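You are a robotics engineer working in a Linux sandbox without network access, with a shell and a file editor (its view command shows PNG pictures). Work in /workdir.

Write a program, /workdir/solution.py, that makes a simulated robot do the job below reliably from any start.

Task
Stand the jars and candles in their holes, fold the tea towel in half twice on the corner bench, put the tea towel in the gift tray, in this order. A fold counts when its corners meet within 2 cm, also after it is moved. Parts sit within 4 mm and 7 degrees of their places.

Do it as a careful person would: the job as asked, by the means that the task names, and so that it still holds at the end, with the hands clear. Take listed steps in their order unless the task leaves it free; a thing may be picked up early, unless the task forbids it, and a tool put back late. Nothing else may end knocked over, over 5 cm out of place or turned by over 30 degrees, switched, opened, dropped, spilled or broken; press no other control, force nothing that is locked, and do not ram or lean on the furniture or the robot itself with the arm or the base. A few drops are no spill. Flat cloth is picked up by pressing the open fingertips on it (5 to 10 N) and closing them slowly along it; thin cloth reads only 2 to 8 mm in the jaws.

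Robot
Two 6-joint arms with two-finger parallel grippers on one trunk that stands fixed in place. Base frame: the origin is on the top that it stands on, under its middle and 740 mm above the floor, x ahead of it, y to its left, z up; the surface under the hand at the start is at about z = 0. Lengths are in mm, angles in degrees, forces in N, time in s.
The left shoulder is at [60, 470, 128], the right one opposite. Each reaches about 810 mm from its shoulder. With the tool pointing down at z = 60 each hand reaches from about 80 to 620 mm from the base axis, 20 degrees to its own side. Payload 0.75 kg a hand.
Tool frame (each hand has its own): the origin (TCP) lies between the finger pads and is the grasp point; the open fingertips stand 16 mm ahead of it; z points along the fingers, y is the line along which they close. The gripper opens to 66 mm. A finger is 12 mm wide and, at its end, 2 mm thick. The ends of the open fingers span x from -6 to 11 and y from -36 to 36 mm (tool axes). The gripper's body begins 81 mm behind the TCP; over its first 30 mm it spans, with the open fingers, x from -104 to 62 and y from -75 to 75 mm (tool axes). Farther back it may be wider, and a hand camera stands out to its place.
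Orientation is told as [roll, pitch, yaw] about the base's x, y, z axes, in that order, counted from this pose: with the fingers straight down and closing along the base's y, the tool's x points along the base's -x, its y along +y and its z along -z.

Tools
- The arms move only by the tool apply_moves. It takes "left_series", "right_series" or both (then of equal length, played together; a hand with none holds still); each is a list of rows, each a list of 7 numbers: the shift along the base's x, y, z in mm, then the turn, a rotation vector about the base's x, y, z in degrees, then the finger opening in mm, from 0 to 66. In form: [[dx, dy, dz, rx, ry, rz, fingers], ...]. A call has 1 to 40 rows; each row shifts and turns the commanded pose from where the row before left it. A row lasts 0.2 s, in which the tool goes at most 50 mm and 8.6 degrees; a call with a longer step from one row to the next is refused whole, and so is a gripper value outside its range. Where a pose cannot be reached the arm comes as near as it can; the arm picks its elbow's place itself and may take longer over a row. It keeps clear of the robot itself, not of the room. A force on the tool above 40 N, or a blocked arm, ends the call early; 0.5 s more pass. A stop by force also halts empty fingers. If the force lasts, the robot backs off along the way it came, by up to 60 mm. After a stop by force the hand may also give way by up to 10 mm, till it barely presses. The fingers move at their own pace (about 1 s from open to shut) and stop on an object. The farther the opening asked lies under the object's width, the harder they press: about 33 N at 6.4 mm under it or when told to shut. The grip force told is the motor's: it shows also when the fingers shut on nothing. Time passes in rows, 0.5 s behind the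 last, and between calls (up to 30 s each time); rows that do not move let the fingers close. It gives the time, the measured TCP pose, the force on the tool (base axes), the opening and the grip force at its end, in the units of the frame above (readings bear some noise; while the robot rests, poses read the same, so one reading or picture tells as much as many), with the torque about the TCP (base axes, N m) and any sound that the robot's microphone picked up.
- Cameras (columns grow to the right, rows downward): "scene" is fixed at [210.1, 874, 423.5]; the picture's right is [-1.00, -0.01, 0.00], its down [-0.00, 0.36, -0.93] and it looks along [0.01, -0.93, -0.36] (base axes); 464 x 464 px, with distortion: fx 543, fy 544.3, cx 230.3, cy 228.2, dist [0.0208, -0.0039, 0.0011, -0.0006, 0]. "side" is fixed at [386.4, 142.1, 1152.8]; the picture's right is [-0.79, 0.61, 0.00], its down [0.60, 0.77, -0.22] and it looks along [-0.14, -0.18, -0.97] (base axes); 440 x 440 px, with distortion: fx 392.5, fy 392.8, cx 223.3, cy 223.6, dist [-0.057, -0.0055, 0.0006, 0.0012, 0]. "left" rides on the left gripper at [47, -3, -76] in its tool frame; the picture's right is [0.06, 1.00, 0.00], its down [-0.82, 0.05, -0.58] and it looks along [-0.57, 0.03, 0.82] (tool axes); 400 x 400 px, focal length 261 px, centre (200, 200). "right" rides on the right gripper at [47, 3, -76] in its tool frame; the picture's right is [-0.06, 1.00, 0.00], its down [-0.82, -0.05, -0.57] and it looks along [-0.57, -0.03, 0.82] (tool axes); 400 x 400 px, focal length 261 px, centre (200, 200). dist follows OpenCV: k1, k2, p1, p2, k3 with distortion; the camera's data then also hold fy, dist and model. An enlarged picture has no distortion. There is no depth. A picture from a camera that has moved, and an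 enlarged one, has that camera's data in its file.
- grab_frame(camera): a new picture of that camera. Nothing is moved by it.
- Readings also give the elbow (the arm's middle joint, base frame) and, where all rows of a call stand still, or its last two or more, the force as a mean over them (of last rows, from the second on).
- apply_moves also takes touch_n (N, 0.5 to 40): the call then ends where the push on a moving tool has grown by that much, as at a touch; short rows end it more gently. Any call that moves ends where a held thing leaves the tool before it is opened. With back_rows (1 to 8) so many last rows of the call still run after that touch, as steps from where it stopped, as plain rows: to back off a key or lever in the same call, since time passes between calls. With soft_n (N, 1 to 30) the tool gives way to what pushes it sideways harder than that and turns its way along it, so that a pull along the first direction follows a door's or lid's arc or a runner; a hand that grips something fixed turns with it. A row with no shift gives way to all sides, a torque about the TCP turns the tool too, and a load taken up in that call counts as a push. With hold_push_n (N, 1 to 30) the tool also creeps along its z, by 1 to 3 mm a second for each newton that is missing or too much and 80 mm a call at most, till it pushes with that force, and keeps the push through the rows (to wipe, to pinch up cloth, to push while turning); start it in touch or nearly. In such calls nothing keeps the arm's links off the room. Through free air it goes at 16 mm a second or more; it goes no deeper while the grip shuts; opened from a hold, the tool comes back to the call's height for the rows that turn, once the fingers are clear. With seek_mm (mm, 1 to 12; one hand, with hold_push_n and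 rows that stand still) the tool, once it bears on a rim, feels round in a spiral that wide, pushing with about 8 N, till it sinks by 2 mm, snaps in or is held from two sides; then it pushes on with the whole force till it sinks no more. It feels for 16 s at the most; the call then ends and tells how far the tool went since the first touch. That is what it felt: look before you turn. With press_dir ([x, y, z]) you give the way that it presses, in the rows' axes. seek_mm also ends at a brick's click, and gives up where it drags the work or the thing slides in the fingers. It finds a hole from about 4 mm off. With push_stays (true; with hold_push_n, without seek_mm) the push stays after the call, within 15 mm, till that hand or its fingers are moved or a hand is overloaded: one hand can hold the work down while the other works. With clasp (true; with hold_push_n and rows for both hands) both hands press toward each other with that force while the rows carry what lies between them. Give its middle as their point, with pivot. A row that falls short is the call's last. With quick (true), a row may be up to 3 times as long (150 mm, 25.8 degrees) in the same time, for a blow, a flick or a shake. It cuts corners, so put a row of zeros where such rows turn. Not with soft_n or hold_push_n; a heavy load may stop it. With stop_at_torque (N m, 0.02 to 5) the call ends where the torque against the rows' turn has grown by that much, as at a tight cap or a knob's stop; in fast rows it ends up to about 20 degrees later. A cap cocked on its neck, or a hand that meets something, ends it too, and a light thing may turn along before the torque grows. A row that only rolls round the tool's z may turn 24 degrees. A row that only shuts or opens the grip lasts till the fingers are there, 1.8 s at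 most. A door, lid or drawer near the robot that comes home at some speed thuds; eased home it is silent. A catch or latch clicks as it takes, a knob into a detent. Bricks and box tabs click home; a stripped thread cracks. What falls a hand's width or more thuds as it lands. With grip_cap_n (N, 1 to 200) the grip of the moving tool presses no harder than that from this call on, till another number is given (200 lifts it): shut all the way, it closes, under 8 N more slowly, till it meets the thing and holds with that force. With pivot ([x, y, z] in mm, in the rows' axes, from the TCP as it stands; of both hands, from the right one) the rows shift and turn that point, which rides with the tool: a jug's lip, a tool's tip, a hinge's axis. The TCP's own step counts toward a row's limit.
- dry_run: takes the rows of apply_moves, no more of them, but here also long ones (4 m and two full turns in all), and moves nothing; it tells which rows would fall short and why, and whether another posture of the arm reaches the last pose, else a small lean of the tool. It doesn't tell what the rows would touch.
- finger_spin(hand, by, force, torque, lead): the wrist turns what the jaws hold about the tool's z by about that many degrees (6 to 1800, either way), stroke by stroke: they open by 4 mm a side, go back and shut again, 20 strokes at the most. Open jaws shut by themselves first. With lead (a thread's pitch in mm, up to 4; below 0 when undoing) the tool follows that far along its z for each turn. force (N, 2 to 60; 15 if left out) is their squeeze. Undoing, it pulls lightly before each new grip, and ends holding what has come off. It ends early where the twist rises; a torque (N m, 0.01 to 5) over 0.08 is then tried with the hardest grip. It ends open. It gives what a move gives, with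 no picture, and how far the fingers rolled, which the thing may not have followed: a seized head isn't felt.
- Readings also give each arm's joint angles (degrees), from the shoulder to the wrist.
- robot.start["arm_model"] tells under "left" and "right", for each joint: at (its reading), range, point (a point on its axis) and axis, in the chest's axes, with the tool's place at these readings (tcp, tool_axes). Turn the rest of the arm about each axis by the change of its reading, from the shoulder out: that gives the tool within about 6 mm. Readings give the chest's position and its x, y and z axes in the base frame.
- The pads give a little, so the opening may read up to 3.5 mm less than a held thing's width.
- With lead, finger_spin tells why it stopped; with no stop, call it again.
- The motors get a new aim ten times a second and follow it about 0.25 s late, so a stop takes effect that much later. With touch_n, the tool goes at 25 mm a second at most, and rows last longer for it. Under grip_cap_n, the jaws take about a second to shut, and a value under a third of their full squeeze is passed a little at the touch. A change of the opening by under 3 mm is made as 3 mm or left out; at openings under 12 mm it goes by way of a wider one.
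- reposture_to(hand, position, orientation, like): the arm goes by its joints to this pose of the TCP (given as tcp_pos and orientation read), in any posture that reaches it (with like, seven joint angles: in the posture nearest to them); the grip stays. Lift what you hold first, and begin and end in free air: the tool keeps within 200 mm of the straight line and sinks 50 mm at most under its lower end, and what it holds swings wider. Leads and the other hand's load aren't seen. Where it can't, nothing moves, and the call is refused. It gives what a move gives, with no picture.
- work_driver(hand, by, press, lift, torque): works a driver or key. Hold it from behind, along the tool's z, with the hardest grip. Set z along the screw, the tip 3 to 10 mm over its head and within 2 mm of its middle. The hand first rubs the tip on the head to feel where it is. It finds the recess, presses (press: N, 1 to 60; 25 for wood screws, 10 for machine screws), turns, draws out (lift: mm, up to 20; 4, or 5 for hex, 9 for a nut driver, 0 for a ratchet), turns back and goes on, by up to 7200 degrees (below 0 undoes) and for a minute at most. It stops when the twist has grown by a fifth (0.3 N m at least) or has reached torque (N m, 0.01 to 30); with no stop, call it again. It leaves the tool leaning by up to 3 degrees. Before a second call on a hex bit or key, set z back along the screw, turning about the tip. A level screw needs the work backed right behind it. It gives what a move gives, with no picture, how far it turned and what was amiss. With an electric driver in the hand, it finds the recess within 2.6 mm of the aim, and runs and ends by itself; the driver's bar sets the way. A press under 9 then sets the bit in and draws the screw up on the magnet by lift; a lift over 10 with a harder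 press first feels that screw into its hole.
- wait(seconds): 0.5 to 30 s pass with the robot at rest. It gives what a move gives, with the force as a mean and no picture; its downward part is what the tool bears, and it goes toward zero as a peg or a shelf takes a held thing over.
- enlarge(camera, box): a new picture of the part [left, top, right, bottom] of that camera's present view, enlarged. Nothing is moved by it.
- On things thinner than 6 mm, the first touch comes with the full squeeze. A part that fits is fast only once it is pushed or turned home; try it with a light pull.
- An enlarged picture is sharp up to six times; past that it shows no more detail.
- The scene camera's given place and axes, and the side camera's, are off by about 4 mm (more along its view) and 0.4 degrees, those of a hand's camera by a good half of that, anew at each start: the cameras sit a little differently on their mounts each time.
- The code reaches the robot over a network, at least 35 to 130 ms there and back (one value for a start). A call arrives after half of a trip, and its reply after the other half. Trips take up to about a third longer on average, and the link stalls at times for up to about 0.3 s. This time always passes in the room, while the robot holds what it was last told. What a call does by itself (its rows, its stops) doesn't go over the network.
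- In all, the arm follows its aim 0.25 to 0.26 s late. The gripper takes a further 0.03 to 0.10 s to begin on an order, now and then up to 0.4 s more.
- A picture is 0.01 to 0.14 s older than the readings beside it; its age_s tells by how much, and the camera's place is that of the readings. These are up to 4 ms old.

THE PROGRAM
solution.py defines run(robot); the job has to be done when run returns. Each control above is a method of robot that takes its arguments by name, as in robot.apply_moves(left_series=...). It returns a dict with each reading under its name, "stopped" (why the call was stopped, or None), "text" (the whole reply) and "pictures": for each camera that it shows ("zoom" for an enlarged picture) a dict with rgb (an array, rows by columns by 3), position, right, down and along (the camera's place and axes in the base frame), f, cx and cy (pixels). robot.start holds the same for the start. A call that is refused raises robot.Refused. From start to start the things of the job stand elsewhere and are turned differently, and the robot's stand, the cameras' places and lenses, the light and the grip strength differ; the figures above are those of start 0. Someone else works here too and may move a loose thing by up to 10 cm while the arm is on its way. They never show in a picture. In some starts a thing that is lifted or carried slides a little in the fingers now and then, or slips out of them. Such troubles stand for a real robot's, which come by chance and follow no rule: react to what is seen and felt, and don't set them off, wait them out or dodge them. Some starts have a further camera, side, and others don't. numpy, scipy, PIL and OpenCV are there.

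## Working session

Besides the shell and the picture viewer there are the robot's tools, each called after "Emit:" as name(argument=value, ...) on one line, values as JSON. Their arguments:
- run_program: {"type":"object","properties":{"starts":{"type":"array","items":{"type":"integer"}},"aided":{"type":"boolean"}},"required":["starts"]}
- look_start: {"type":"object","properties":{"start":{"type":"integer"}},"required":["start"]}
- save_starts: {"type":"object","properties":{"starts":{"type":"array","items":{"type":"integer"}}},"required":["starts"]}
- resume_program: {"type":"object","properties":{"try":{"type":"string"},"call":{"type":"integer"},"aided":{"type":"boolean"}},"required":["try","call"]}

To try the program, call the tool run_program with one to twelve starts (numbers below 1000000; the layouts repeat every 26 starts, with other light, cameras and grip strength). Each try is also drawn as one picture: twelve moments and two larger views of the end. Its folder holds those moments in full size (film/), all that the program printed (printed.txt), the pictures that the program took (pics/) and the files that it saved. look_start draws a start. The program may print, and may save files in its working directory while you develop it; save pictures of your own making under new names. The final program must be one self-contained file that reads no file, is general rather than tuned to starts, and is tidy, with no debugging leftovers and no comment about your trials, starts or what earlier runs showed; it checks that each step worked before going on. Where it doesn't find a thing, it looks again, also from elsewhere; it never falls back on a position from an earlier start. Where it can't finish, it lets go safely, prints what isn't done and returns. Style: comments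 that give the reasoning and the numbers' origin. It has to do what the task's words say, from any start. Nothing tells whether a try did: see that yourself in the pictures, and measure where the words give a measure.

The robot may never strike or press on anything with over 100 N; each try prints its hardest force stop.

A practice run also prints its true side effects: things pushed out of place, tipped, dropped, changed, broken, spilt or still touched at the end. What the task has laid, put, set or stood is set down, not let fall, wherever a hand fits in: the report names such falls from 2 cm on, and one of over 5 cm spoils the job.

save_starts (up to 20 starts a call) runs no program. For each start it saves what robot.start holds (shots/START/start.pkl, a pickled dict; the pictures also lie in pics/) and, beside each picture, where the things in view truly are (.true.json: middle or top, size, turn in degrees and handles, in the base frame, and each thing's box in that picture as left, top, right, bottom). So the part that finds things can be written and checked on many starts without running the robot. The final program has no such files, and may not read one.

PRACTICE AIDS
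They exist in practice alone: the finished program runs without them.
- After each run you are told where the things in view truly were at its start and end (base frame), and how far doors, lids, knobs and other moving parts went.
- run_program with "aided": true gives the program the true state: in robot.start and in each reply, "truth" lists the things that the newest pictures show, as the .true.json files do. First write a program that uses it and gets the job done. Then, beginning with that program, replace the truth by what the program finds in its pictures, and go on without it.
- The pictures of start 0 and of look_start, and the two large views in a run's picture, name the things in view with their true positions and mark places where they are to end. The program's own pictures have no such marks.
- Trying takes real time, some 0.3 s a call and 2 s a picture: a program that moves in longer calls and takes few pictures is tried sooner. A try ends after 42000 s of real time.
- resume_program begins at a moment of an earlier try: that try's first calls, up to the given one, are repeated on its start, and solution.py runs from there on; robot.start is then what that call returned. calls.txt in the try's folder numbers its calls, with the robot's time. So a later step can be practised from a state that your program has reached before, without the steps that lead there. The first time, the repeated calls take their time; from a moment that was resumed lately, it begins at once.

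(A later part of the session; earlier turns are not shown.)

```bash
cd /workdir && cat src/80_spread*
```

```text
# ---------------------------------------------------------------- handling cloth

# A grip sits this far inside a long edge, on the stripe.
GRIP_INSET = 21.0
# This opening gathers the top layer alone.
PINCH = 44


def tipped(hand, place, angle, roll=0.0, leans=range(15, 75, 3), opening=0, side=None):
    """The fingertips at `place`, closing along `angle` and tipped that way by `roll`.

    They lean to the right of it (`side` 1, as suits the left hand) or to the left by the first of
    `leans` that is within reach. With an `opening`, the place is that of the lower fingertip."""
    def leaning(lean):
        axes = turn(-roll * toward(angle + 90)) @ tool_axes(angle - 90 * (side or SIDE[hand]), lean)
        return tip_at(place + np.sign(opening * axes[2, 1]) * (opening / 2 + 1) * axes[:, 1], axes)

    return max(map(leaning, leans), key=lambda pose: min(joint_margin(hand, *pose), 2))


class ClothHands:
    """Looks at the towel, and presses, drags, pinches and carries it."""

    def __init__(self, body, eyes):
        self.body, self.eyes, self.site = body, eyes, Site(eyes)
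        self.lane_middle, self.lane_angle, self.lane_gap = vec(320, 30, 0), 0.0, 0.0
        self.has_hung = False
        self.chance = np.random.default_rng(0)

    def tip(self, hand):
        place, axes = self.body.arm[hand].pose
        return place + axes @ TIP

    def in_lane(self, along, across, height=0.0):
        return self.lane_middle + turn_z(self.lane_angle) @ vec(along, across, height)

    def look(self, height=2.0):
        """The whole towel, seen by both hands from above the lane, or from elsewhere if need be."""
        pictures = []
        for x, y in ((0, 0), (70, 0), (0, 130), (0, -130), (-70, 0), (0, -280)):
            middle = self.lane_middle + [x, y, 0]
            self.body.travel({hand: looking_at(hand, middle + [-60, 130 * SIDE[hand], 380],
                                               middle + [80, 50 * SIDE[hand], 0], 180 - 15 * SIDE[hand])
                              for hand in HANDS}, opening=66)
            pictures += [self.eyes.look(hand) for hand in HANDS]
            for picture in pictures[-2:]:
                self.site.notice(picture)
            cloth = Cloth(pictures, height)
            if cloth.whole:
                return Cloth(pictures + [self.eyes.look(hand, cloth.rim[::20], 50) for hand in HANDS], height)
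        raise Trouble("the tea towel is not to be seen")

    def look_over(self, hand, points):
        """An enlarged picture of these points from above."""
        middle = np.mean(points, axis=0)
        poses = [looking_at(hand, middle + back * toward(heading(SHOULDER[hand] - middle)) + height * UP, middle, facing)
                 for facing in range(0, 360, 15) for back, height in ((30, 330), (50, 390), (110, 400))]
        pose = max(poses, key=lambda pose: 20 * min(joint_margin(hand, *pose) - 3, 0) + 40 * -pose[1][2, 2]
                   + min(self.eyes.room_in_view(hand, pose, points), 25) - 0.05 * abs(joints(hand, *pose)[5]))
        self.body.travel({hand: pose, OTHER[hand]: parked(OTHER[hand])}, opening=66)
        return self.eyes.look(hand, points, 15)

    def views(self, hands=HANDS):
        return {hand: Cloth([self.eyes.look(hand)], 3.0) for hand in hands}

    def shifts_seen(self, views, layers, places, within):
        """How far each hand sees the towel lie beside its layer, at its place; None where it cannot tell."""
        return {hand: layers[hand].shift_at(places[hand], views[hand].trees(), within) for hand in views}

    def sight(self, poses, layers, places):
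        """The shifts as seen from these poses close above the towel.

        From the height of an overview the two hands disagree by up to 10 mm."""
        self.body.travel(poses, opening=66, height=120)
        shifts = self.shifts_seen(self.views(poses), layers, places, 16)
        if any(shift is None for shift in shifts.values()):
            raise Slip
        return shifts

    def touch_down(self, poses, opening, push, rows=3):
        """Sets the fingertips on the cloth from above, in one steady descent so that both bear."""
        body = self.body
        for hand in HANDS:
            if hand not in poses and body.arm[hand].place[2] > 100 and abs(body.arm[hand].place[1]) < 300:
                body.park([hand])
        body.travel({hand: lifted(pose, 50) for hand, pose in poses.items()}, opening=opening, height=120)
        body.follow({hand: [lifted(pose, 16)] for hand, pose in poses.items()}, speed=100)
        body.follow({hand: [lifted(pose, -1)] for hand, pose in poses.items()}, speed=40, bearing=True)
        body.fingers(poses, [opening] * rows, hold_push_n=push)

    def come_down(self, poses):
        """Brings the hands exactly to these poses just above the bench."""
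        self.carry([{hand: lifted(pose, 14) for hand, pose in poses.items()}])
        self.body.settle(poses, speed=60)

    def lift_off(self, hands, by=50):
        # A push leaves the command some 20 mm below the fingertips.
        self.body.shift({hand: (by + 20) * UP for hand in hands}, rows=4)

    def glide(self, paths, step=14.0, **options):
        """Shifts and turns the commands as they stand, level, by the steps between the given poses."""
        rows = {hand: [] for hand in paths}
        for k in range(1, len(next(iter(paths.values())))):
            moves = {hand: vec(on_bench(path[k][0] - path[k - 1][0]), rotvec(path[k][1] @ path[k - 1][1].T))
                     for hand, path in paths.items()}
            count = int(max(max(norm(move[:3]) / step, norm(move[3:]) / 6) for move in moves.values())) + 1
            for hand, move in moves.items():
                rows[hand] += [vec(move / count, self.body.arm[hand].asked_opening).tolist()] * count
        return self.body.apply(rows, **options)

    def press_on(self, tracks, push):
        """Presses shut fingertips on the first of each hand's places; gives poses for them all, or None."""
        ways = {hand: [(0.5 * lean + 0.1 * abs(wrap(yaw - heading(track[0] - SHOULDER[hand]))),
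                        [tip_at(place, tool_axes(yaw, lean)) for place in track])
                       for yaw in range(0, 360, 30) for lean in (0, 15, 30)] for hand, track in tracks.items()}
        paths, short = self.site.best_ways(ways, 0)
        if short > 4:
            return None
        self.touch_down({hand: path[0] for hand, path in paths.items()}, 0, push, rows=2)
        return paths

    def drag(self, tracks, push=3):
        """Draws the cloth along each hand's list of places; says whether they were within reach."""
        if paths := self.press_on(tracks, push):
            self.glide(paths, hold_push_n=push)
            self.lift_off(paths)
        return bool(paths)

    def pinch(self, poses, push):
        """Gathers a ridge of cloth in each hand; steps of 4 mm make the jaws shut evenly."""
        self.touch_down(poses, PINCH, push)
        if self.body.fingers(poses, [*range(PINCH - 4, 11, -4), 0], hold_push_n=push):
            self.body.fingers(poses, [0, 0])

    def empty(self, hands):
        """Those of the hands that hold no cloth: a doubled layer reads 2 mm or more."""
        return [hand for hand in hands if self.body.arm[hand].opening < 1.3]

    def take_up(self, ways, again=2):
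        """Pinches the cloth in the best of these ways and lifts it a little; gives the poses, or None.

        A pinch comes up empty where only one fingertip bears, so it is tried again, tilted either way."""
        paths, short = self.site.best_ways(ways, PINCH)
        if short > 4:
            return None
        poses = {hand: path[0] for hand, path in paths.items()}
        self.pinch(poses, 8)
        for tilt in (0.8, -0.8)[:again]:
            if empty := self.empty(poses):
                self.let_go(empty)
                self.pinch({hand: (poses[hand][0], poses[hand][1] @ turn([tilt, 0, 0])) for hand in empty}, 10)
        if self.empty(poses):
            self.let_go(list(poses))
            return None
        self.lift_off(poses, 30)
        return poses

    def let_go(self, hands):
        self.body.fingers(hands, [PINCH])
        self.lift_off(hands)

    @staticmethod
    def edge_grips(edge, inward):
        """Ways to pinch up a ridge that ends at this place of a long edge: best on the stripe."""
        return [(abs(lean - 12) + 3 * deeper, [tip_at(edge + (GRIP_INSET + deeper) * inward, tool_axes(heading(inward), lean))])
                for lean in range(-12, 46, 6) for deeper in (0, 7, 14, 21)]

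    @staticmethod
    def held_span(hand, pose, edge):
        """How far beside the towel's middle line a hand has to stay for the ridge to be just taut."""
        return SIDE[hand] * (WIDTH / 2 + 1 - norm(on_bench(pose[0] + pose[1] @ TIP - edge)))

    def facing_poses(self, middle, angle, spans, roll=0.0):
        """Both hands facing each other about `middle`, leaning in as little as their reach allows.

        `spans` gives each fingertip's place along and across `angle`; `roll` tips the fingers along it."""
        return {hand: tipped(hand, middle + turn_z(angle) @ vec(spans[hand], 0), angle, roll) for hand in HANDS}

    def holding(self):
        return [hand for hand in HANDS if self.body.arm[hand].asked_opening == 0 and not self.empty([hand])]

    def carry(self, steps, **options):
        """Takes the hands through these sets of poses; raises Slip unless they arrive with what they held."""
        holding = [] if "opening" in options else self.holding()
        stopped = self.body.follow({hand: [poses[hand] for poses in steps] for hand in steps[0]}, **options)
        if holding and (stopped or self.empty(holding)
                        or any(norm(self.body.arm[hand].place - pose[0]) > 30 for hand, pose in steps[-1].items())):
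            raise Slip

    def set_down(self):
        """Lets go of the towel; if it hangs from a hand, that lays it along the lane first."""
        arms, holding = self.body.arm, self.holding()
        if holding and (middle := np.mean([self.tip(hand) for hand in holding], axis=0))[2] > 60:
            if len(holding) < 2:
                self.body.park([OTHER[holding[0]]], opening=66)
            ways = [self.in_lane(-100, 0, middle[2]) - middle, self.in_lane(100, 0, 15) - middle]
            self.body.follow({hand: [within_reach(hand, arms[hand].place + way, arms[hand].axes) for way in ways]
                              for hand in holding}, speed=120)
        self.let_go([hand for hand in HANDS if hand in holding or self.tip(hand)[2] < 100] or HANDS)


# ---------------------------------------------------------------- spreading the towel out

def end_pairs(corners, outward):
    """Pairs of open corners that belong to one end, the left hand's first; the best toward `outward` first."""
    pairs = []
    for one, other in product(corners, corners):
        way, between = unit(one.way() + other.way()), other.at(0) - one.at(0)
        if (one.side > other.side and one.way() @ other.way() > 0.4 and abs(between @ way) < 90
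                and 40 < between @ np.cross(UP, way) < WIDTH and one.merit + other.merit > 110):
            pairs.append((one, other) if between[1] < 0 else (other, one))
    return sorted(pairs, key=lambda pair: -sum(corner.merit + corner.at(0) @ outward for corner in pair))


class Spreader(ClothHands):
    """Draws the heap apart till one end lies open, hangs the towel from that end and lays it out.

    Where they can, the fingers press on a single layer: a fold that is pressed stays as a kink."""

    def room(self, points):
        """How far places on the bench lie from anything that a fingertip could strike."""
        return np.min([self.site.gap(points)] + [np.linalg.norm((points - part.foot)[..., :2], axis=-1) - 25
                                                 for part in self.site.loose_parts], axis=0)

    def press_spot(self, cloth, corners, direction):
        """The free spot farthest toward `direction`: at an open corner, or else on a stripe, or else any."""
        def merit(corner):
            # A square fold looks like a corner, but has no opposite one that is of the same hand.
            opposite = any(other.side == corner.side and norm(other.at(0) - corner.at(0)) > 170 for other in corners)
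            return corner.at(16) @ direction + 20 * opposite + 0.08 * corner.at(0)[0]

        outermost = (cloth.rim @ direction).max()
        outer = [corner for corner in corners
                 if corner.square and corner.at(0) @ direction > outermost - 50 and self.room(corner.at(16)) > 22]
        if outer:
            return max(outer, key=merit).at(16, 1)
        inside = distance_to(~cloth.mask) > 10
        spots = raised(cloth.plan.xy[inside], 0)
        return spots[(spots @ direction + 30 * cloth.stripes()[inside] + 20 * np.minimum(self.room(spots) - 28, 0)).argmax()]

    def track(self, start, goal):
        """A way for a fingertip from `start` to `goal` that bends round what is in between."""
        points, ways = np.linspace(start, goal, 13), np.array([toward(angle) for angle in range(0, 360, 20)])
        for _ in range(60):
            points[1:-1] += (points[:-2] + points[2:] - 2 * points[1:-1]) / 4
            for point in points[1:]:
                if (lack := 36 - self.room(point)) > 0:
                    point += lack * ways[self.room(point + 5 * ways).argmax()]
        return list(points)

    def far_left(self):
        """Where the heap's left corner is to go: the far left corner of the lane, or a free spot near it."""
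        spots = np.array([self.in_lane(along, across) for along in range(170, 50, -10) for across in range(110, 0, -5)])
        return spots[(np.linalg.norm(spots - spots[0], axis=1) + 5 * np.maximum(36 - self.room(spots), 0)).argmin()]

    def pull_apart(self, cloth, corners):
        """Pulls the heap's two ends apart along a diagonal of the lane, to 390 of their 430 mm.

        While the right end lies on the tray, the left one goes first, which thins the heap out."""
        axis = unit(cloth.farthest_from(cloth.middle) - cloth.middle)
        axis = axis * np.sign(axis @ toward(50)) if cloth.span > 280 else toward(90)
        spots = {hand: self.press_spot(cloth, corners, SIDE[hand] * axis) for hand in HANDS}
        tail = norm(cloth.rim[(cloth.rim @ axis).argmin()] - spots[RIGHT])
        goal = self.far_left()
        left = {LEFT: self.track(spots[LEFT], goal)}
        right = {RIGHT: self.track(spots[RIGHT], goal - (390 - max(tail - 25, 0)) * toward(self.lane_angle + 27))}
        return self.first_drag([left | right, left, right] if tail < 50 or cloth.span > 280 else [left, left | right])

    def first_drag(self, choices):
        """Makes the first of these drags that is within reach and long enough to change something."""
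        return any(self.drag(tracks) for tracks in choices if max(norm(way[-1] - way[0]) for way in tracks.values()) > 35)

    def widen(self, pair):
        """Draws the longer stripe of an end away from the shorter one, which comes free by that."""
        short, long = sorted(pair, key=lambda corner: corner.length)
        spot, out = long.at(20 if long.square else max(80, long.start + 20), 1), -long.side * np.cross(UP, long.way())
        goal = spot + (205 - (spot - short.at(20)) @ out) * out
        hands = sorted(HANDS, key=lambda hand: norm(goal - SHOULDER[hand]))
        return any(self.drag({hand: self.track(spot, goal)}) for hand in hands)

    def hang_out(self, pair):
        """Hangs the towel from a ridge near one end, so that it falls open, and lays it along the lane.

        Says whether it got hold of it."""
        grips, edges, ways = {}, {}, {}
        for hand, corner in zip(HANDS, pair):
            grips[hand] = max(min(corner.length - 25, 75.0), corner.start + 20, 30.0)
            edges[hand] = corner.at(grips[hand], -STRIPE_INSET)
            ways[hand] = self.edge_grips(edges[hand], corner.side * np.cross(UP, corner.way(grips[hand])))
        if not (poses := self.take_up(ways)):
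            return False
        grip = np.mean(list(grips.values()))
        spans = {hand: (grip - grips[hand], self.held_span(hand, poses[hand], edges[hand])) for hand in HANDS}
        hang, first, last = LENGTH - grip, -210, 190 - np.ptp(list(grips.values())) / 2
        pose = lambda along, height: self.facing_poses(self.in_lane(along, 0, height), self.lane_angle, spans)
        self.carry([pose(0, 0.7 * hang), pose(first, hang + 25)], speed=140, rest=4)
        # The hands go farther than the towel is long, so that its hem trails and does not tuck under.
        self.carry([pose(first + share * (last - first), 4 + height * hang)
                    for share, height in ((0, 0.98), (0.2, 0.88), (0.45, 0.6), (0.75, 0.27), (1, 0.02))], speed=120)
        self.let_go(HANDS)
        self.has_hung = True
        return True

    def shake_out(self, cloth, corners):
        """Hangs the towel from one spot at its rim and lays it down anew along the lane's diagonal."""
        for angle in self.chance.permutation(range(0, 360, 45)):
            spot = self.press_spot(cloth, corners, toward(angle))
            inward = unit(cloth.middle - spot)
            ways = [(lean, [tip_at(spot + 20 * inward, tool_axes(heading(inward) + side, lean))])
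                    for side in (90, -90) for lean in (0, 15, 30)]
            if self.take_up({LEFT: ways}):
                start, goal = self.in_lane(-150, -50), self.far_left()
                self.carry([{LEFT: tipped(LEFT, place, heading(place - SHOULDER[LEFT]) + 90)}
                            for place in (self.in_lane(0, 0, 300), start + 430 * UP, goal + 10 * UP)], speed=140)
                self.let_go([LEFT])
                return True
        return False

    def flat_side(self, hand, pictures):
        """The towel as this hand sees it, counted from its near end, if the hand's side of it lies flat.

        The far end may be folded over, as long as that leaves the middle free for a pinch."""
        cloth, side = Cloth([picture for picture in pictures if picture.hand == hand]), SIDE[hand]
        found = top_layer(cloth, toward(self.lane_angle))
        if found is None or len(found.own) < 6 or abs(wrap(found.angle - self.lane_angle)) > 18:
            return None
        # A wavy hem may keep the first column of trees from being found.
        for layer in (found, found.counted_from(TREE_COLUMNS[0] - TREE_COLUMNS[1])):
            ends = [cloth.reach(layer.at(20, side * v), -layer.u) - 20 for v in (32, 100)]
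            length = 230 + cloth.reach(layer.at(230, side * 100), layer.u)
            us = np.arange(20, 221, 5)
            hem = cloth.at(cloth.mask, layer.at(us, side * (WIDTH / 2 - 8)))
            stripe = cloth.at(grow(cloth.red, 2), layer.at(us, side * (WIDTH / 2 - STRIPE_INSET)))
            if (np.abs(ends).max() < 11 and length > 290 and min(hem.mean(), stripe.mean()) > 0.88
                    and TREE_COLUMNS[2] <= layer.own[:, 0].max() <= TREE_COLUMNS[-1]):
                layer.ear = 25 * np.sqrt(2) - cloth.reach(layer.at(25, side * (WIDTH / 2 - 25)), unit(side * layer.v - layer.u))
                return layer
        return None

    def flat_layers(self, cloth):
        """The flat towel as each hand sees it, or None."""
        layers = {hand: self.flat_side(hand, cloth.pictures) for hand in HANDS}
        return layers if all(layers.values()) else None

    def open_ear(self, hand, layer):
        """Takes this hand's near corner, which is turned up, by its tip and bends it the other way.

        Merely pressed flat, it would spring up again. Says whether there was a tip to take."""
        side, body = SIDE[hand], self.body
        corner, inward = on_bench(layer.at(0, side * WIDTH / 2)), unit(layer.u - side * layer.v)
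        # A dog-ear stands on a line 14 mm in from the corner. The tip is carried in over the towel,
        # pointing backward, so that the cloth leaves the jaws in a sharp bend.
        steps = ((14, 50, 0), (14, 7, 0), (40, 50, 20), (100, 65, 50), (155, 30, 50), (100, 65, 50), (35, 45, 50), (8, 18, 50))
        ways = [(abs(lean), [tipped(hand, corner + along * inward + height * UP, heading(inward), roll, [lean], 0, facing)
                             for along, height, roll in steps]) for lean in range(-20, 21, 10) for facing in (1, -1)]
        paths, short = self.site.best_ways({hand: ways}, 44)
        if short > 4:
            return False
        above, grip, *bend = paths[hand]
        body.travel({hand: above, OTHER[hand]: parked(OTHER[hand])}, opening=PINCH, height=100)
        body.settle({hand: grip}, speed=60)
        body.fingers([hand], [0, 0])
        if held := body.arm[hand].opening > 0.6:
            body.follow({hand: bend}, speed=80)
        body.fingers([hand], [24])
        body.move(hand, body.arm[hand].place + 60 * UP - 15 * inward)
        return held

    def choose_lane(self):
        self.lane_middle, self.lane_angle, self.lane_gap = self.site.lane()

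    def survey(self):
        cloth = self.look()
        self.choose_lane()
        return cloth

    def clear_tray(self):
        """Draws the towel off the tray's holes if it lies on or near them; gives it as last seen."""
        for _ in range(5):
            cloth = self.survey()
            holes = np.array([self.eyes.tray.to_base(at, 0) for _, at in HOLES])
            if cloth.distance(holes).min() > 42:
                return cloth
            corners = open_corners(cloth)
            nearest_hole = holes[cloth.distance(holes).argmin()]
            if not self.first_drag([
                    {LEFT: self.track(self.press_spot(cloth, corners, toward(90)), self.far_left())},
                    {RIGHT: self.track(self.press_spot(cloth, corners, unit(nearest_hole - cloth.middle)), self.in_lane(0, 10))}]):
                self.shake_out(cloth, corners)
        raise Trouble("the tea towel cannot be taken off the tray")

    def spread(self):
        """Works on the towel till it lies flat in the lane, face up; gives its layers.

        A corner that the heap has bent under would stay so in the folds. Hung from its near end,
        the towel turns over, end for end; that corner then stands up and can be mended."""
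        far_end_bent, widened, pulls, mends = False, False, 0, 0
        for rounds_left in range(16, 0, -1):
            cloth = self.survey()
            layers = self.flat_layers(cloth)
            face_down = layers and not layers[LEFT].face_up(cloth)
            if face_down:
                hand = max(HANDS, key=lambda hand: layers[hand].ear)
                mends += 1
                if layers[hand].ear > 3.5 * mends and mends < 4 and self.open_ear(hand, layers[hand]):
                    continue
            elif layers and (rounds_left < 7 or not far_end_bent and all(layer.ear < 18 for layer in layers.values())):
                return layers
            # The end by which the towel has hung lies at the far side, folded over.
            corners, outward = open_corners(cloth), toward(0) * (-0.3 if self.has_hung else 0.05)
            pairs = end_pairs(corners, outward) if cloth.span > 290 else []
            narrow = pairs and norm(pairs[0][0].at(40) - pairs[0][1].at(40)) < 150
            if widened := narrow and not widened and self.widen(pairs[0]):
                pulls = 0
            elif hung := next(filter(self.hang_out, pairs[:2]), None):
                far_end_bent, pulls, mends = not face_down and not all(corner.square for corner in hung), 0, 0
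            elif pulls < 3 and self.pull_apart(cloth, corners):
                pulls += 1
            else:
                pulls = 0
                self.shake_out(cloth, corners)
        raise Trouble("the tea towel cannot be spread out")
```

```bash
cd /workdir && cat src/70_cloth* && cat exp/base.py exp/k6.py
```

```text
# ---------------------------------------------------------------- seeing the towel

# The towel and its print, measured in pictures: a stripe along each long edge, and six columns
# of three trees between them, which all point across the towel the same way.
LENGTH, WIDTH = 390.0, 270.0
STRIPE_INSET, STRIPE_WIDTH = 18.6, 10.0
TREE_COLUMNS, TREE_ROWS = 32.5 + 65.0 * np.arange(6), -68.5 + 66.0 * np.arange(3)
HALF_TREE = np.array([[26, 0], [11, 8.7], [10.4, 4.4], [-1, 12.3], [-1.7, 6.9], [-13.8, 16], [-13.7, 3.3], [-19, 3.1]])
TREE = np.vstack([HALF_TREE, HALF_TREE[:0:-1] * [1, -1]])
TREE_AREA = 665.0


def border(mask):
    """The cells along the mask's longest outline, anticlockwise."""
    return max(cv2.findContours(mask.astype(np.uint8), cv2.RETR_EXTERNAL, cv2.CHAIN_APPROX_NONE)[0], key=len)[::-1, 0]


def smooth_mean(image, weight, sigma):
    """The weighted mean around each cell; worked out at an eighth of the size, for speed."""
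    small = lambda full: blur(cv2.resize(full.astype(np.float32), None, fx=1 / 8, fy=1 / 8,
                                         interpolation=cv2.INTER_AREA), sigma / 8)
    overall = (image * weight).sum() / max(weight.sum(), 1)
    return cv2.resize((small(image * weight) + 1e-3 * overall) / (small(weight) + 1e-3), image.shape[::-1])


def cloth_colours(picture, plan, height):
    """Per cell: how white it is (0 on the bench, 1 on the towel), and whether it is red or green."""
    seen = plan.draw(picture.lens, shrink(picture.free, 2), height) > 0.99
    warmth, yellow, redness, light = (plan.draw(picture.lens, channel, height) for channel in (
        blur(picture.warmth, 0.6), picture.yellow, picture.redness, picture.light))
    red = seen & (yellow < -0.45) & (redness > 0.4) & (light > 14)
    green = seen & (yellow > 0.25) & (redness < -0.22) & (warmth < 0) & (light > 14)
    pale = seen & (abs(yellow) < 0.15) & (abs(warmth) < 0.25) & (light > 45)
    # White and bench differ little, and by the light: both are measured here, in and around the
    # print, from which hardly any white lies farther than 40 mm.
    away = distance_to((red | green) & (blur(pale, 12) > 0.3))
    plain, white = pale & (away > 40) & (abs(warmth) < 0.09), pale & (away > 6) & (away < 12)
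    blue = plan.draw(picture.lens, blur(picture.rgb[..., 2], 0.5), height)

    def toward_white(channel, bench, usual):
        above = channel - smooth_mean(channel, bench, 40)
        return above / (max(np.median(above[white]), usual / 2) if white.sum() > 300 else usual)

    cool = toward_white(-warmth, plain & (warmth > smooth_mean(warmth, plain, 40) - 0.04), 0.1)
    bright = toward_white(np.log(blue + 3), plain & (blue > 0.97 * smooth_mean(blue, plain, 40)), 0.3)
    # Shade warms the white, yet leaves it brighter than the bench; only folds are darker than that.
    # Where it is overexposed, it has no colour to go by.
    whiteness = np.maximum(cool, (cool + np.minimum(bright, 1)) / 2) * (pale & (away < 75))
    whiteness[seen & (light > 245) & (blue > 205) & (away < 40)] = 1
    # Both inks are dark in blue, and their true edge lies halfway down to that.
    dark = seen & (blue < 0.62 * cv2.dilate(cv2.erode(blue, disc(1)), disc(7)))
    red, green = (shrink(ink, 2) | dark & grow(ink, 2) for ink in (red, green))
    return np.dstack([whiteness, red, green]), seen


class Cloth:
    """The towel from above, at 1 mm a cell.

    Each cell comes from the picture that shows it finest, or from the `favoured` hand's if that shows it."""

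    plan = Plan((20, -620), (640, 480), 1.0)

    def __init__(self, pictures, height=2.0, favoured=None):
        colours, best = np.zeros(self.plan.shape + (3,), np.float32), np.zeros(self.plan.shape)
        for picture in pictures:
            if not hasattr(picture, "drawn"):
                offset = self.plan.points(height) - picture.lens.place
                drawn, seen = cloth_colours(picture, self.plan, height)
                picture.drawn = drawn, seen * picture.lens.focal * abs(offset[..., 2]) / (offset ** 2).sum(2)
            fineness = picture.drawn[1] * (100 if picture.hand == favoured else 1)
            colours[fineness > best] = picture.drawn[0][fineness > best]
            best = np.maximum(best, fineness)
        self.pictures = pictures
        self.seen = best > 0
        self.whiteness, red, green = colours[..., 0], colours[..., 1] > 0, colours[..., 2] > 0
        white = grow(shrink(self.whiteness > 0.5, 1), 1)
        ink = (red | green) & grow(white, 20)
        whole = pieces(grow(shrink(shrink(grow(white | ink, 5), 5), 2), 2), 2000)
        whole = max(whole, key=lambda piece: min((piece & ink).sum(), (piece & white).sum()), default=white & False)
        self.mask = ndimage.binary_fill_holes(whole)
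        self.red, self.ink = red & grow(self.mask, 2), ink & grow(self.mask, 2)

    def at(self, mask, points):
        return sample(mask.astype(np.float32), self.plan.cell(points))

    def distance(self, points):
        return sample(distance_to(self.mask), self.plan.cell(points), 200.0)

    @property
    def middle(self):
        return vec(self.plan.xy[self.mask].mean(0), 0)

    @property
    def rim(self):
        return raised(self.plan.place(border(self.mask)), 0)

    def farthest_from(self, place):
        rim = self.rim
        return rim[np.linalg.norm(rim - place, axis=1).argmax()]

    @property
    def span(self):
        end = self.farthest_from(self.middle)
        return norm(self.farthest_from(end) - end)

    @property
    def whole(self):
        return self.mask.any() and not (grow(self.mask, 5) & ~self.seen).any()

    def stripes(self):
        """The red that has smooth sides, as a tree has not, or is longer than a tree."""
        found = np.zeros_like(self.red)
        for piece in pieces(self.red, 150):
            cells = np.argwhere(piece).astype(np.float32)
            _, sides, _ = cv2.minAreaRect(cells)
            thick = distance_to(~piece).max()
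            if max(sides) > 58 or (max(sides) > 26 and thick < 8 and len(cells) > 1.45 * thick * max(sides)):
                found |= piece
        return found

    def trees(self):
        """Place and heading of each tree that shows whole and undistorted, so on flat cloth."""
        stencil = Plan((-45, -45), (45, 45), 0.5)
        shape = cv2.fillPoly(np.zeros(stencil.shape, np.float32), [stencil.cell(TREE).round().astype(np.int32)], 1)
        found = []
        for piece in pieces(self.ink, 0.7 * TREE_AREA):
            points = self.plan.xy[piece]
            if len(points) > 1.5 * TREE_AREA:
                continue
            middle = points.mean(0)
            inside = lambda angle: sample(shape, stencil.cell((points - middle) @ turn_z(angle)[:2, :2])).sum()
            angle = max(range(0, 360, 6), key=inside)
            angle = max(range(angle - 4, angle + 5), key=inside)
            if inside(angle) > 0.7 * (len(points) + TREE_AREA - inside(angle)):
                found.append((vec(middle, 0), angle))
        return found

    def trace_stripe(self, start, way):
        """The stripe's middle line in steps of 5 mm, as far as it is even and nearly straight."""
        line, offsets, red = [start], np.arange(-12, 12.1, 0.5), self.red.astype(np.float32)
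        while len(line) < LENGTH / 5:
            ahead, across = line[-1] + 5 * way, np.cross(UP, way)
            runs, _ = ndimage.label(sample(red, self.plan.cell(ahead + offsets[:, None] * across)) > 0.5)
            run = offsets[runs == runs[len(runs) // 2]]
            if not runs[len(runs) // 2] or abs(np.ptp(run) - STRIPE_WIDTH) > 3.5 or abs(run.mean()) > 2:
                break
            line.append(ahead + run.mean() * across)
            way = unit(2 * way + unit(line[-1] - line[max(len(line) - 4, 0)]))
        return np.array(line)

    def stripe_lines(self):
        """The middle lines of the even stretches of stripe."""
        red, lines = self.plan.xy[self.red], []
        seeds = self.plan.xy[self.stripes() & (abs(distance_to(~self.red) - STRIPE_WIDTH / 2) < 1.2)]
        while len(seeds):
            seed = seeds[len(seeds) // 2]
            near = red[np.linalg.norm(red - seed, axis=1) < 14]
            start, way = vec(near.mean(0), 0), vec(np.linalg.eigh(np.cov(near.T))[1][:, 1], 0)
            line = np.vstack([self.trace_stripe(start, -way)[:0:-1], self.trace_stripe(start, way)])
            seeds = seeds[np.linalg.norm(seeds[:, None] - np.vstack([seed, line[:, :2]]), axis=2).min(1) > 8]
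            if len(line) > 6:
                lines.append(line)
        return lines

    def reach(self, start, way):
        """How far the cloth goes on from `start`."""
        on_cloth = self.at(self.mask, start + np.arange(0, 150, 0.5)[:, None] * way) > 0.5
        return 0.5 * np.cumprod(on_cloth).sum()

    def corners(self):
        """The ends of those stripes that have their hem open beside them and run out at the outline."""
        found = []
        for whole, order, side in product(self.stripe_lines(), (1, -1), (1, -1)):
            line = whole[::order]
            ways = ndimage.uniform_filter1d(np.gradient(line, axis=0), 5, axis=0, mode="nearest") / 5
            cloth = lambda inward: self.at(self.mask, line + inward * side * np.cross(UP, ways)) > 0.5
            hem_open = np.convolve(cloth(-10) & cloth(24) & ~cloth(-26), np.ones(4), "valid") == 4
            if hem_open.any():
                first = hem_open.argmax()
                behind = [self.reach(line[first] + inward * side * np.cross(UP, ways[first]), -ways[first])
                          for inward in (-10, 0, 20, 40)]
                square = behind[1] < 22 and abs(behind[0] - behind[1]) < 6
                start = behind[1] if square else max(behind)
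                if start < 90:
                    found.append(Corner(line[first:], start, side, square))
        return found


class Corner:
    """A corner with its stripe, which lies open from `start` to `length` mm from the towel's end.

    `side` is 1 if the towel lies to the left of that stripe, else -1."""

    def __init__(self, line, start, side, square):
        self.line, self.start, self.side, self.square = line, start, side, square
        self.run = start + vec(0, np.cumsum(np.linalg.norm(np.diff(line, axis=0), axis=1)))
        self.length = self.run[-1]
        self.merit = min(self.length - start, 110) - 0.5 * start + 30 * square

    def on_line(self, u):
        return vec([np.interp(u, self.run, column) for column in self.line.T])

    def way(self, u=0.0):
        u = min(max(u, self.start + 15), self.length - 15)
        return unit(self.on_line(u + 15) - self.on_line(u - 15))

    def at(self, u, inward=0.0):
        way = self.way(u)
        return self.on_line(u) + min(u - self.start, 0) * way + inward * self.side * np.cross(UP, way)


def open_corners(cloth):
    """The corners that either hand sees; raised cloth hides some of them from the other one."""
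    found = [corner for hand in HANDS for corner in Cloth(cloth.pictures, favoured=hand).corners()]
    found.sort(key=lambda corner: -corner.merit)
    return [corner for i, corner in enumerate(found)
            if all(norm(corner.at(0) - better.at(0)) > 25 or corner.side != better.side for better in found[:i])]


class Layer:
    """A flat stretch of the towel in its own measures: u from one end, v from its middle line."""

    def __init__(self, own, places):
        self.own, self.places = own, places
        a, b = own - own.mean(0), (places - places.mean(0))[:, :2]
        self.angle = heading(((a * b).sum(), (a[:, 0] * b[:, 1] - a[:, 1] * b[:, 0]).sum()))
        self.u, self.v = toward(self.angle), toward(self.angle + 90)
        # The weave shears by a few degrees; that is allowed for as far as the trees tell of it.
        rigid = np.array([self.u, self.v])
        self.weave = rigid + np.linalg.solve(a.T @ a + 2000 * np.eye(2), a.T @ (raised(b, 0) - a @ rigid))
        self.origin = places.mean(0) - own.mean(0) @ self.weave
        self.misfit = places - self.origin - own @ self.weave
        self.shear = wrap(heading(self.weave[0]) - heading(self.weave[1]) + 90)

    def counted_from(self, u):
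        return Layer(self.own - [u, 0], self.places)

    def face_up(self, cloth):
        """The trees are red and green by turns; on the face, they point to the left as seen from the end with red corners."""
        turns = np.round(self.own[:, 0] / np.diff(TREE_COLUMNS)[0] - 0.5) + (abs(self.own[:, 1]) < 30)
        red_corners = ((cloth.at(cloth.red, self.places) - 0.5) * (-1) ** turns).sum() > 0
        return red_corners == (self.own[0, 1] in TREE_ROWS)

    def shift_at(self, place, trees, within):
        """How far the layer has moved at that place, by these trees as seen anew; None if none is near one of its own."""
        pairs = [(old, new - old, wrap(2 * (angle - heading(self.weave[1]))) / 2)
                 for new, angle in trees for old in self.places if norm(new - old) < within]
        if not pairs:
            return None
        olds, shifts, turns = map(np.array, zip(*pairs))
        weights = (np.linalg.norm(olds - place, axis=1) + 30) ** -3
        weights /= weights.sum()
        levers = olds - weights @ olds
        # A tree's heading tells as much about a turn as its place does on a lever of 25 mm.
        turned = weights @ (np.cross(levers, shifts)[:, 2] + 25 ** 2 * np.radians(turns)) / (weights @ (levers ** 2).sum(1) + 25 ** 2)
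        return weights @ shifts + turned * np.cross(UP, place - weights @ olds)

    def at(self, u, v):
        """Where that point of the cloth lies, going mostly by the trees nearest to it."""
        own = np.stack(np.broadcast_arrays(u, v), -1)
        weights = (((own[..., None, :] - self.own) ** 2).sum(-1) + 30 ** 2) ** -2.0
        return self.origin + own @ self.weave + weights @ self.misfit / weights.sum(-1)[..., None]


def top_layer(cloth, way):
    """The largest set of trees that stand as printed, as a layer whose u runs most nearly along `way`.

    Its first column is taken for the towel's first."""
    trees = cloth.trees()
    places = np.array([place for place, _ in trees])
    pitch = vec(np.diff(TREE_COLUMNS)[0], np.diff(TREE_ROWS)[0])
    best = []
    for first, (_, angle) in enumerate(trees):
        alike = np.array([abs(wrap(other - angle)) < 15 for _, other in trees])
        grid, across = {first: np.zeros(2)}, angle
        # Grown from tree to neighbouring tree, so that a slight bend does not add up.
        for _ in range(6):
            for known, new in product(list(grid), np.flatnonzero(alike)):
                step = (places[new] - places[known]) @ np.array([toward(across - 90), toward(across)]).T
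                cells = np.round(step / pitch)
                if new not in grid and abs(cells).max() == 1 and norm(step - cells * pitch) < 6 + 2 * (len(grid) < 2):
                    grid[new] = grid[known] + cells
            if len(grid) > 1:
                across = Layer(np.array(list(grid.values())) * pitch, places[list(grid)]).angle + 90
        best = max(best, list(grid.items()), key=len)
    if len(best) < 2:
        return None
    cells, places = np.array([cell for _, cell in best]), places[[index for index, _ in best]]
    cells -= cells.min(0)
    if cells[:, 1].max() > 2:
        return None

    def stripes_shown(layer):
        return sum(cloth.at(cloth.red, layer.at(np.arange(10, 180, 5), side * (WIDTH / 2 - STRIPE_INSET))).mean()
                   for side in (1, -1))

    sign = np.sign(Layer(cells * pitch, places).u @ way)
    us = TREE_COLUMNS[0] + (sign * cells[:, 0] - (sign * cells[:, 0]).min()) * pitch[0]
    return max((Layer(np.c_[us, sign * TREE_ROWS[cells[:, 1].astype(int) + row]], places)
                for row in range(3 - int(cells[:, 1].max()))), key=stripes_shown)
def startno(): return int(os.getcwd().split('start')[-1])
def setup(robot,cal=None):
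    global S,b,e,L,R
    S=Spy(robot); b=Body(S); L,R=b.arm[LEFT],b.arm[RIGHT]
    if cal is None:
        e=Eyes(b); survey_arms(b,e); save_cal(); return
    st=pickle.load(open('/workdir/shots/0/start.pkl','rb'))
    e=Eyes.__new__(Eyes); e.body,e.robot=b,S; e.survey=Survey(b); _f=type('F',(),{'start':st}); e.room=Eyes(Body(_f)).room
    e.mount,e.tint,e.survey.covariance,tp,terms=pickle.load(open(f'/workdir/runs/{cal}_start{startno()}/cal.pkl','rb'))[:5]
    e.survey.tray=Tray(tp); S.start=dict(S.start); S.start['pictures']={h:st['pictures'][h] for h in HANDS}
    for h in HANDS: b.arm[h].bias.terms=terms[h]
    save_cal()
def save_cal():
    pickle.dump((e.mount,e.tint,e.survey.covariance,e.tray.pose,{h:b.arm[h].bias.terms for h in HANDS}),open(f'cal.pkl','wb'))
def keep(pic):
    pickle.dump(dict(hand=pic.hand,lens=(pic.lens.place,pic.lens.axes,pic.lens.focal,pic.lens.centre),tool=pic.tool,opening=b.arm[pic.hand].opening,tint=pic.tint,truth=S.truth),open(f'k{S.np:03d}.pkl','wb')); pic.n=S.np; return pic
_look=Eyes.look
Eyes.look=lambda self,*a,**k: keep(_look(self,*a,**k))
def note(*a):
    with open('notes.txt','a') as f: print(f'#{S.n} t{S.clock:.0f}',*a,file=f)
def truth_line():
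    try: C=S.corners()
    except Exception: return ''
    return ' '.join('(%d,%d,%d)'%tuple(c) for c in C)+' gaps '+str([int(norm(C[i]-C[j])) for i,j in((0,1),(3,2),(0,3),(1,2),(0,2),(1,3))])
_clook=ClothHands.look
def clook(self,*a,**k):
    c=_clook(self,*a,**k); note('LOOK',[p.n for p in c.pictures],truth_line()); return c
ClothHands.look=clook
def short(v):
    if isinstance(v,dict): return '{'+', '.join(f'{str(k)[0]}:{short(x)}' for k,x in v.items())+'}'
    if isinstance(v,(list,tuple)): return '['+short(v[0])+('..' if len(v)>2 else ',')+short(v[-1])+']' if len(v)>1 else '['+''.join(map(short,v))+']'
    if isinstance(v,np.ndarray): return '' if v.ndim>1 else '('+','.join('%.0f'%x for x in v)+')' if v.ndim else '%.1f'%v
    if isinstance(v,float): return '%.1f'%v
    if isinstance(v,Corner): return f'C{v.side}{short(v.at(0))}L{v.length:.0f}'
    if isinstance(v,Half): return 'Half'+short(v.middle)+'a%.0f n%d miss%.0f off%.1f c%.0f/%.0f'%(v.top.angle,len(v.top.own),v.miss,v.offset,v.crease[1],v.crease[-1])
    if isinstance(v,Part): return v.kind+short(v.middle)+('L%.0f'%heading(v.axis) if v.lying else '')
    if isinstance(v,Layer): return f'Layer{short(v.origin)}a{v.angle:.1f}n{len(v.own)}s{v.shear:.1f}'
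    return str(v) if isinstance(v,(int,str,bool,np.bool_,type(None))) else type(v).__name__
def spy(cls,*names):
    for name in names:
        def make(f,name=name):
            def g(self,*a,**k):
                r=f(self,*a,**k); note(name,*map(short,a),'->',short(r),'open',L.opening,R.opening); return r
            return g
        setattr(cls,name,make(getattr(cls,name)))
_apply=Body.apply
def apply_(self,*a,**k):
    r=_apply(self,*a,**k)
    if r and 'as was asked' not in r: note('STOP',r[:90])
    if 'out of reach' in self.reply['text']: note('REACH',[l for l in self.reply['text'].split('\n') if 'out of reach' in l][0][:5],[l for l in self.reply['text'].split('\n') if 'out of reach' in l][0].split('(',1)[-1][:70])
    return r
Body.apply=apply_
_mh=Folder.measure_half
def mh(self,*a):
    r=_mh(self,*a); note('HALF',[S.np],short(r),truth_line()); return r
Folder.measure_half=mh
spy(Goods,'stand_up','wick_up','inspect')
spy(Packer,'take_quarter'); spy(Folder,'stretch','fold_across','fold_over'); spy(Spreader,'hang_out','widen','pull_apart','shake_out','open_ear'); spy(ClothHands,'set_down')
_ss=ClothHands.shifts_seen
def ss(self,*a):
    r=_ss(self,*a); note('sight',[S.np],'->',short(r),'open',truth_line()); return r
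ClothHands.shifts_seen=ss
_fl=Spreader.flat_layers
def fl(self,c):
    y=_fl(self,c)
    if y: note('FLAT',short(y),'up' if y[LEFT].face_up(c) else 'down','ears',[int(v.ear) for v in y.values()]); keep_site()
    return y
Spreader.flat_layers=fl
def slip_init(self,*a):
    import traceback; note('SLIP',[f.name for f in traceback.extract_stack()[-5:-1] if f.name not in('g',)],L.opening,R.opening)
Slip.__init__=slip_init
_mq=Folder.measure_quarter
def mq(self,*a):
    r=_mq(self,*a); note('QUARTER',[S.np],r and (short(r.middle),int(r.angle),int(r.width),int(r.length),float(round(r.fill,2))),truth_line()); return r
Folder.measure_quarter=mq
_bw=Site.best_ways
def bw(self,*a):
    r=_bw(self,*a)
    if r[1]>0.5: note('SHORT',list(a[0]),'%.0f'%r[1],[(int(joint_margin(h,*p[0])),int(min(self.room(h,q,a[1]) for q in p))) for h,p in r[0].items()])
    return r
Site.best_ways=bw
def keep_site(): save_cal(); pickle.dump(t.site.from_board,open('site.pkl','wb'))
def begin(robot,cal):
    global t,g
    setup(robot,cal); t=Packer(b,e); g=Goods(b,e,t.site)
    t.site.from_board=pickle.load(open(f'/workdir/runs/{cal}_start{startno()}/site.pkl','rb')); t.site.board=t.site.from_board<0; t.choose_lane(); keep_site()
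_ji=Job.__init__
def ji(self,robot):
    global b,e,t,g,L,R
    _ji(self,robot); b,e,t,g=self.body,self.eyes,self.towel,self.goods; L,R=b.arm[LEFT],b.arm[RIGHT]
Job.__init__=ji
_mr=Job.make_room
def mr(self): _mr(self); note('ROOM',self.tray_home,e.tray.pose,'board %d gap %d'%(t.site.board_edge,t.lane_gap)); keep_site()
Job.make_room=mr
_fs=Packer.fold_and_stow
def fs(self): note('PARTS DONE'); keep_site(); return _fs(self)
Packer.fold_and_stow=fs
def trouble_init(self,*a): Exception.__init__(self,*a); note('TROUBLE',*a)
Trouble.__init__=trouble_init
real_run=run
def whole(robot,parts=True):
    global S
    S=Spy(robot)
    if not parts: Goods.stand_all=lambda self:None
    real_run(S); note('END')
def last_seen(run,call):
    import re
    l=[x for x in open(f'/workdir/runs/{run}_start{startno()}/notes.txt') if ('QUARTER' in x or ' HALF ' in x) and int(x.split()[0][1:])<=call][-1]
    m=re.search(r"\((-?\d+),(-?\d+),0\)(?:', |a)(-?\d+)",l); return 'QUARTER' in l,vec(float(m.group(1)),float(m.group(2)),0),float(m.group(3))
def variant():
    import json
    q=json.load(open('/workdir/exp/queue.json')); json.dump(q[1:],open('/workdir/exp/queue.json','w')); note('VARIANT',q[0]); return q[0]
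class Enough(BaseException): pass
_sv=Spreader.survey
def sv(self):
    if S.clock>1250: raise Enough
    return _sv(self)
Spreader.survey=sv
def run(robot):
    try: whole(robot)
    except Enough: note('ABORT')
```

```bash
cd /workdir && sed -n 1,170p src/10_core.py && ls runs 2>/dev/null | tail -3; ls -d *146* tries/*146* 2>/dev/null
```

```text
from itertools import combinations, product

import numpy as np
import cv2
from scipy import ndimage
from scipy.optimize import least_squares, linear_sum_assignment
from scipy.spatial.transform import Rotation, Slerp

# All lengths are in mm, all angles in degrees, all places in the base frame.

LEFT, RIGHT = "left", "right"
HANDS = (LEFT, RIGHT)
SIDE = {LEFT: 1, RIGHT: -1}
OTHER = {LEFT: RIGHT, RIGHT: LEFT}
UP = np.array([0.0, 0.0, 1.0])


class Trouble(Exception):
    """A step did not work, and trying it again did not help."""


class Slip(Exception):
    """A hand missed the towel or lost it."""


# ---------------------------------------------------------------- geometry

def vec(*parts):
    return np.hstack(parts).astype(float)


def on_bench(v):
    return vec(v[:2], 0)


def norm(v):
    return float(np.linalg.norm(v))


def unit(v):
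    return np.asarray(v, float) / max(norm(v), 1e-9)


def wrap(angle):
    return (angle + 180.0) % 360.0 - 180.0


def heading(v):
    return float(np.degrees(np.arctan2(v[1], v[0])))


def toward(angle):
    return np.array([np.cos(np.radians(angle)), np.sin(np.radians(angle)), 0.0])


def turn(rotvec):
    return cv2.Rodrigues(np.radians(np.asarray(rotvec, float)))[0]


def rotvec(matrix):
    return Rotation.from_matrix(matrix).as_rotvec(degrees=True)


def turn_y(angle):
    return turn([0, angle, 0])


def turn_z(angle):
    return turn([0, 0, angle])


FINGERS_DOWN = np.diag([-1.0, 1.0, -1.0])


def tool_axes(yaw, lean=0.0):
    """Tool axes with the hand camera facing `yaw` and the fingers leaning that way by `lean`.

    The lean is about the closing line, so both fingertips stay at one height."""
    return turn_z(yaw) @ turn_y(-lean) @ FINGERS_DOWN


# ---------------------------------------------------------------- arm kinematics

# From robot.start["arm_model"]: the elbow lies 300 mm along and 60 mm ahead of the upper arm,
# the wrist's middle 300 mm beyond it and the TCP 200 mm beyond that.
SHOULDER = {hand: vec(60, 470 * SIDE[hand], 128) for hand in HANDS}
UPPER_ARM, FOREARM, HAND_LENGTH = vec(60, 0, 300), 300.0, 200.0
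FINGERTIP = 16.0
# The joints' ranges with a margin. The shoulder leans back by 28 degrees at most, which keeps
# the elbow off the wall and the cabinet; the wrist stays off its singular straight posture.
JOINT_LOW = vec(-40, -28, 19, -145, 12, -168)
JOINT_HIGH = vec(115, 67, 163, 145, 122, 168)


def links(hand, q):
    """The axes of each link, and the places of elbow, wrist and TCP, at joint angles q."""
    s = -SIDE[hand]
    frames = [turn_z(s * q[0])]
    for step in (turn_y(q[1]), turn_y(q[2]), turn_z(s * q[3]), turn_y(q[4]), turn_z(s * q[5])):
        frames.append(frames[-1] @ step)
    elbow = SHOULDER[hand] + frames[1] @ UPPER_ARM
    wrist = elbow + FOREARM * frames[2][:, 2]
    return frames, elbow, wrist, wrist + HAND_LENGTH * frames[5][:, 2]


def joints(hand, place, axes):
    """Joint angles (elbow up) for a TCP pose; beyond reach, those of the stretched arm."""
    s = -SIDE[hand]
    w = place - HAND_LENGTH * axes[:, 2] - SHOULDER[hand]
    upper = norm(UPPER_ARM)
    bend = np.arccos(np.clip((w @ w - upper ** 2 - FOREARM ** 2) / (2 * upper * FOREARM), -1, 1))
    rise = np.arctan2(np.hypot(w[0], w[1]), w[2]) - np.arctan2(
        FOREARM * np.sin(bend), upper + FOREARM * np.cos(bend))
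    q1 = np.degrees(rise - np.arctan2(UPPER_ARM[0], UPPER_ARM[2]))
    pitch = np.degrees(rise + bend)
    m = (turn_z(heading(w)) @ turn_y(pitch)).T @ axes
    return vec(s * heading(w), q1, pitch - q1, s * heading(m[:, 2]),
               np.degrees(np.arccos(np.clip(m[2, 2], -1, 1))), s * heading((-m[2, 0], m[2, 1])))


def joint_margin(hand, place, axes):
    """Degrees left to the nearest end of a joint's range; below 0 if out of reach."""
    q = joints(hand, place, axes)
    return float(min((q - JOINT_LOW).min(), (JOINT_HIGH - q).min()))


def within_reach(hand, place, axes):
    """The pose, drawn level toward the shoulder as far as it takes to keep the elbow from straightening."""
    wrist = place - HAND_LENGTH * axes[:, 2] - SHOULDER[hand]
    beyond = norm(wrist[:2]) - np.sqrt(max(597 ** 2 - wrist[2] ** 2, 0))
    return place - max(beyond, 0) * unit(on_bench(wrist)), axes


def joint_lag(hand, q):
    """How far each joint's command stands from the joint: by weight, and either way by friction.

    Fitted to resting readings: both grow with the lever of the links that a joint carries."""
    frames, *places = links(hand, q)
    elbow, wrist, tcp = ((place - SHOULDER[hand]) @ frames[0][:, 0] / 400 for place in places)
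    outer = 0.77 * wrist + 0.23 * tcp
    sag = vec(0, 0.45 * elbow + 0.9 * outer, 0.55 * (outer - elbow), 0, 0, 0)
    return -sag, vec(0.1, 0.42, 0.1, 0.06, 0.2, 0.08) + vec(0, 0.47, 0.8, 0, 0, 0) * abs(sag)


# The hand as balls (x, y, z, radius) in tool axes, from the given sizes and from pictures: one shut
# finger from its tip on; then the rail, motor, hand camera, the wide mount opposite to it, and wrist.
FINGER_BALLS = np.array([[4, 1, 8, 9], [2, 10, -15, 17], [-2, 17, -42, 25]], float)
HAND_BALLS = np.array([[-10, 55, -75, 38], [-10, -55, -75, 38], [-12, 0, -80, 38], [-15, 0, -115, 42],
                       [48, 0, -78, 18], [-65, 0, -120, 25], [-100, 0, -110, 28], [0, 0, -160, 45],
                       [0, 0, -200, 45]], float)
# The trunk: a post 100 mm high, and a mast that leans back from it.
TRUNK_BALLS = np.array([[0, 0, z, 52] for z in (10, 45, 80)] + [[-0.3 * z, 0, 100 + z, 28] for z in range(30, 500, 35)])


def arm_balls(hand, place, axes, opening):
    _, elbow, wrist, _ = links(hand, joints(hand, place, axes))
    finger = FINGER_BALLS + [0, opening / 2, 0, 0]
    own = np.vstack([finger, finger * [1, -1, 1, 1], HAND_BALLS])
    forearm = [vec(wrist + share * (elbow - wrist), 35) for share in np.linspace(0.15, 1, 7)]
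    return np.vstack([np.c_[place + own[:, :3] @ axes.T, own[:, 3]], forearm])


def ball_gap(these, those):
    return float((np.linalg.norm(these[:, None, :3] - those[:, :3], axis=2) - these[:, 3:] - those[:, 3]).min())


def clearance(poses, opening=66.0):
    """The least gap that arms in these poses leave to each other and to the trunk."""
    balls = [arm_balls(hand, *pose, opening) for hand, pose in poses.items()]
    return min(ball_gap(these, those) for these, those in combinations(balls + [TRUNK_BALLS], 2))
146_start74
146_start75
146_start77
```

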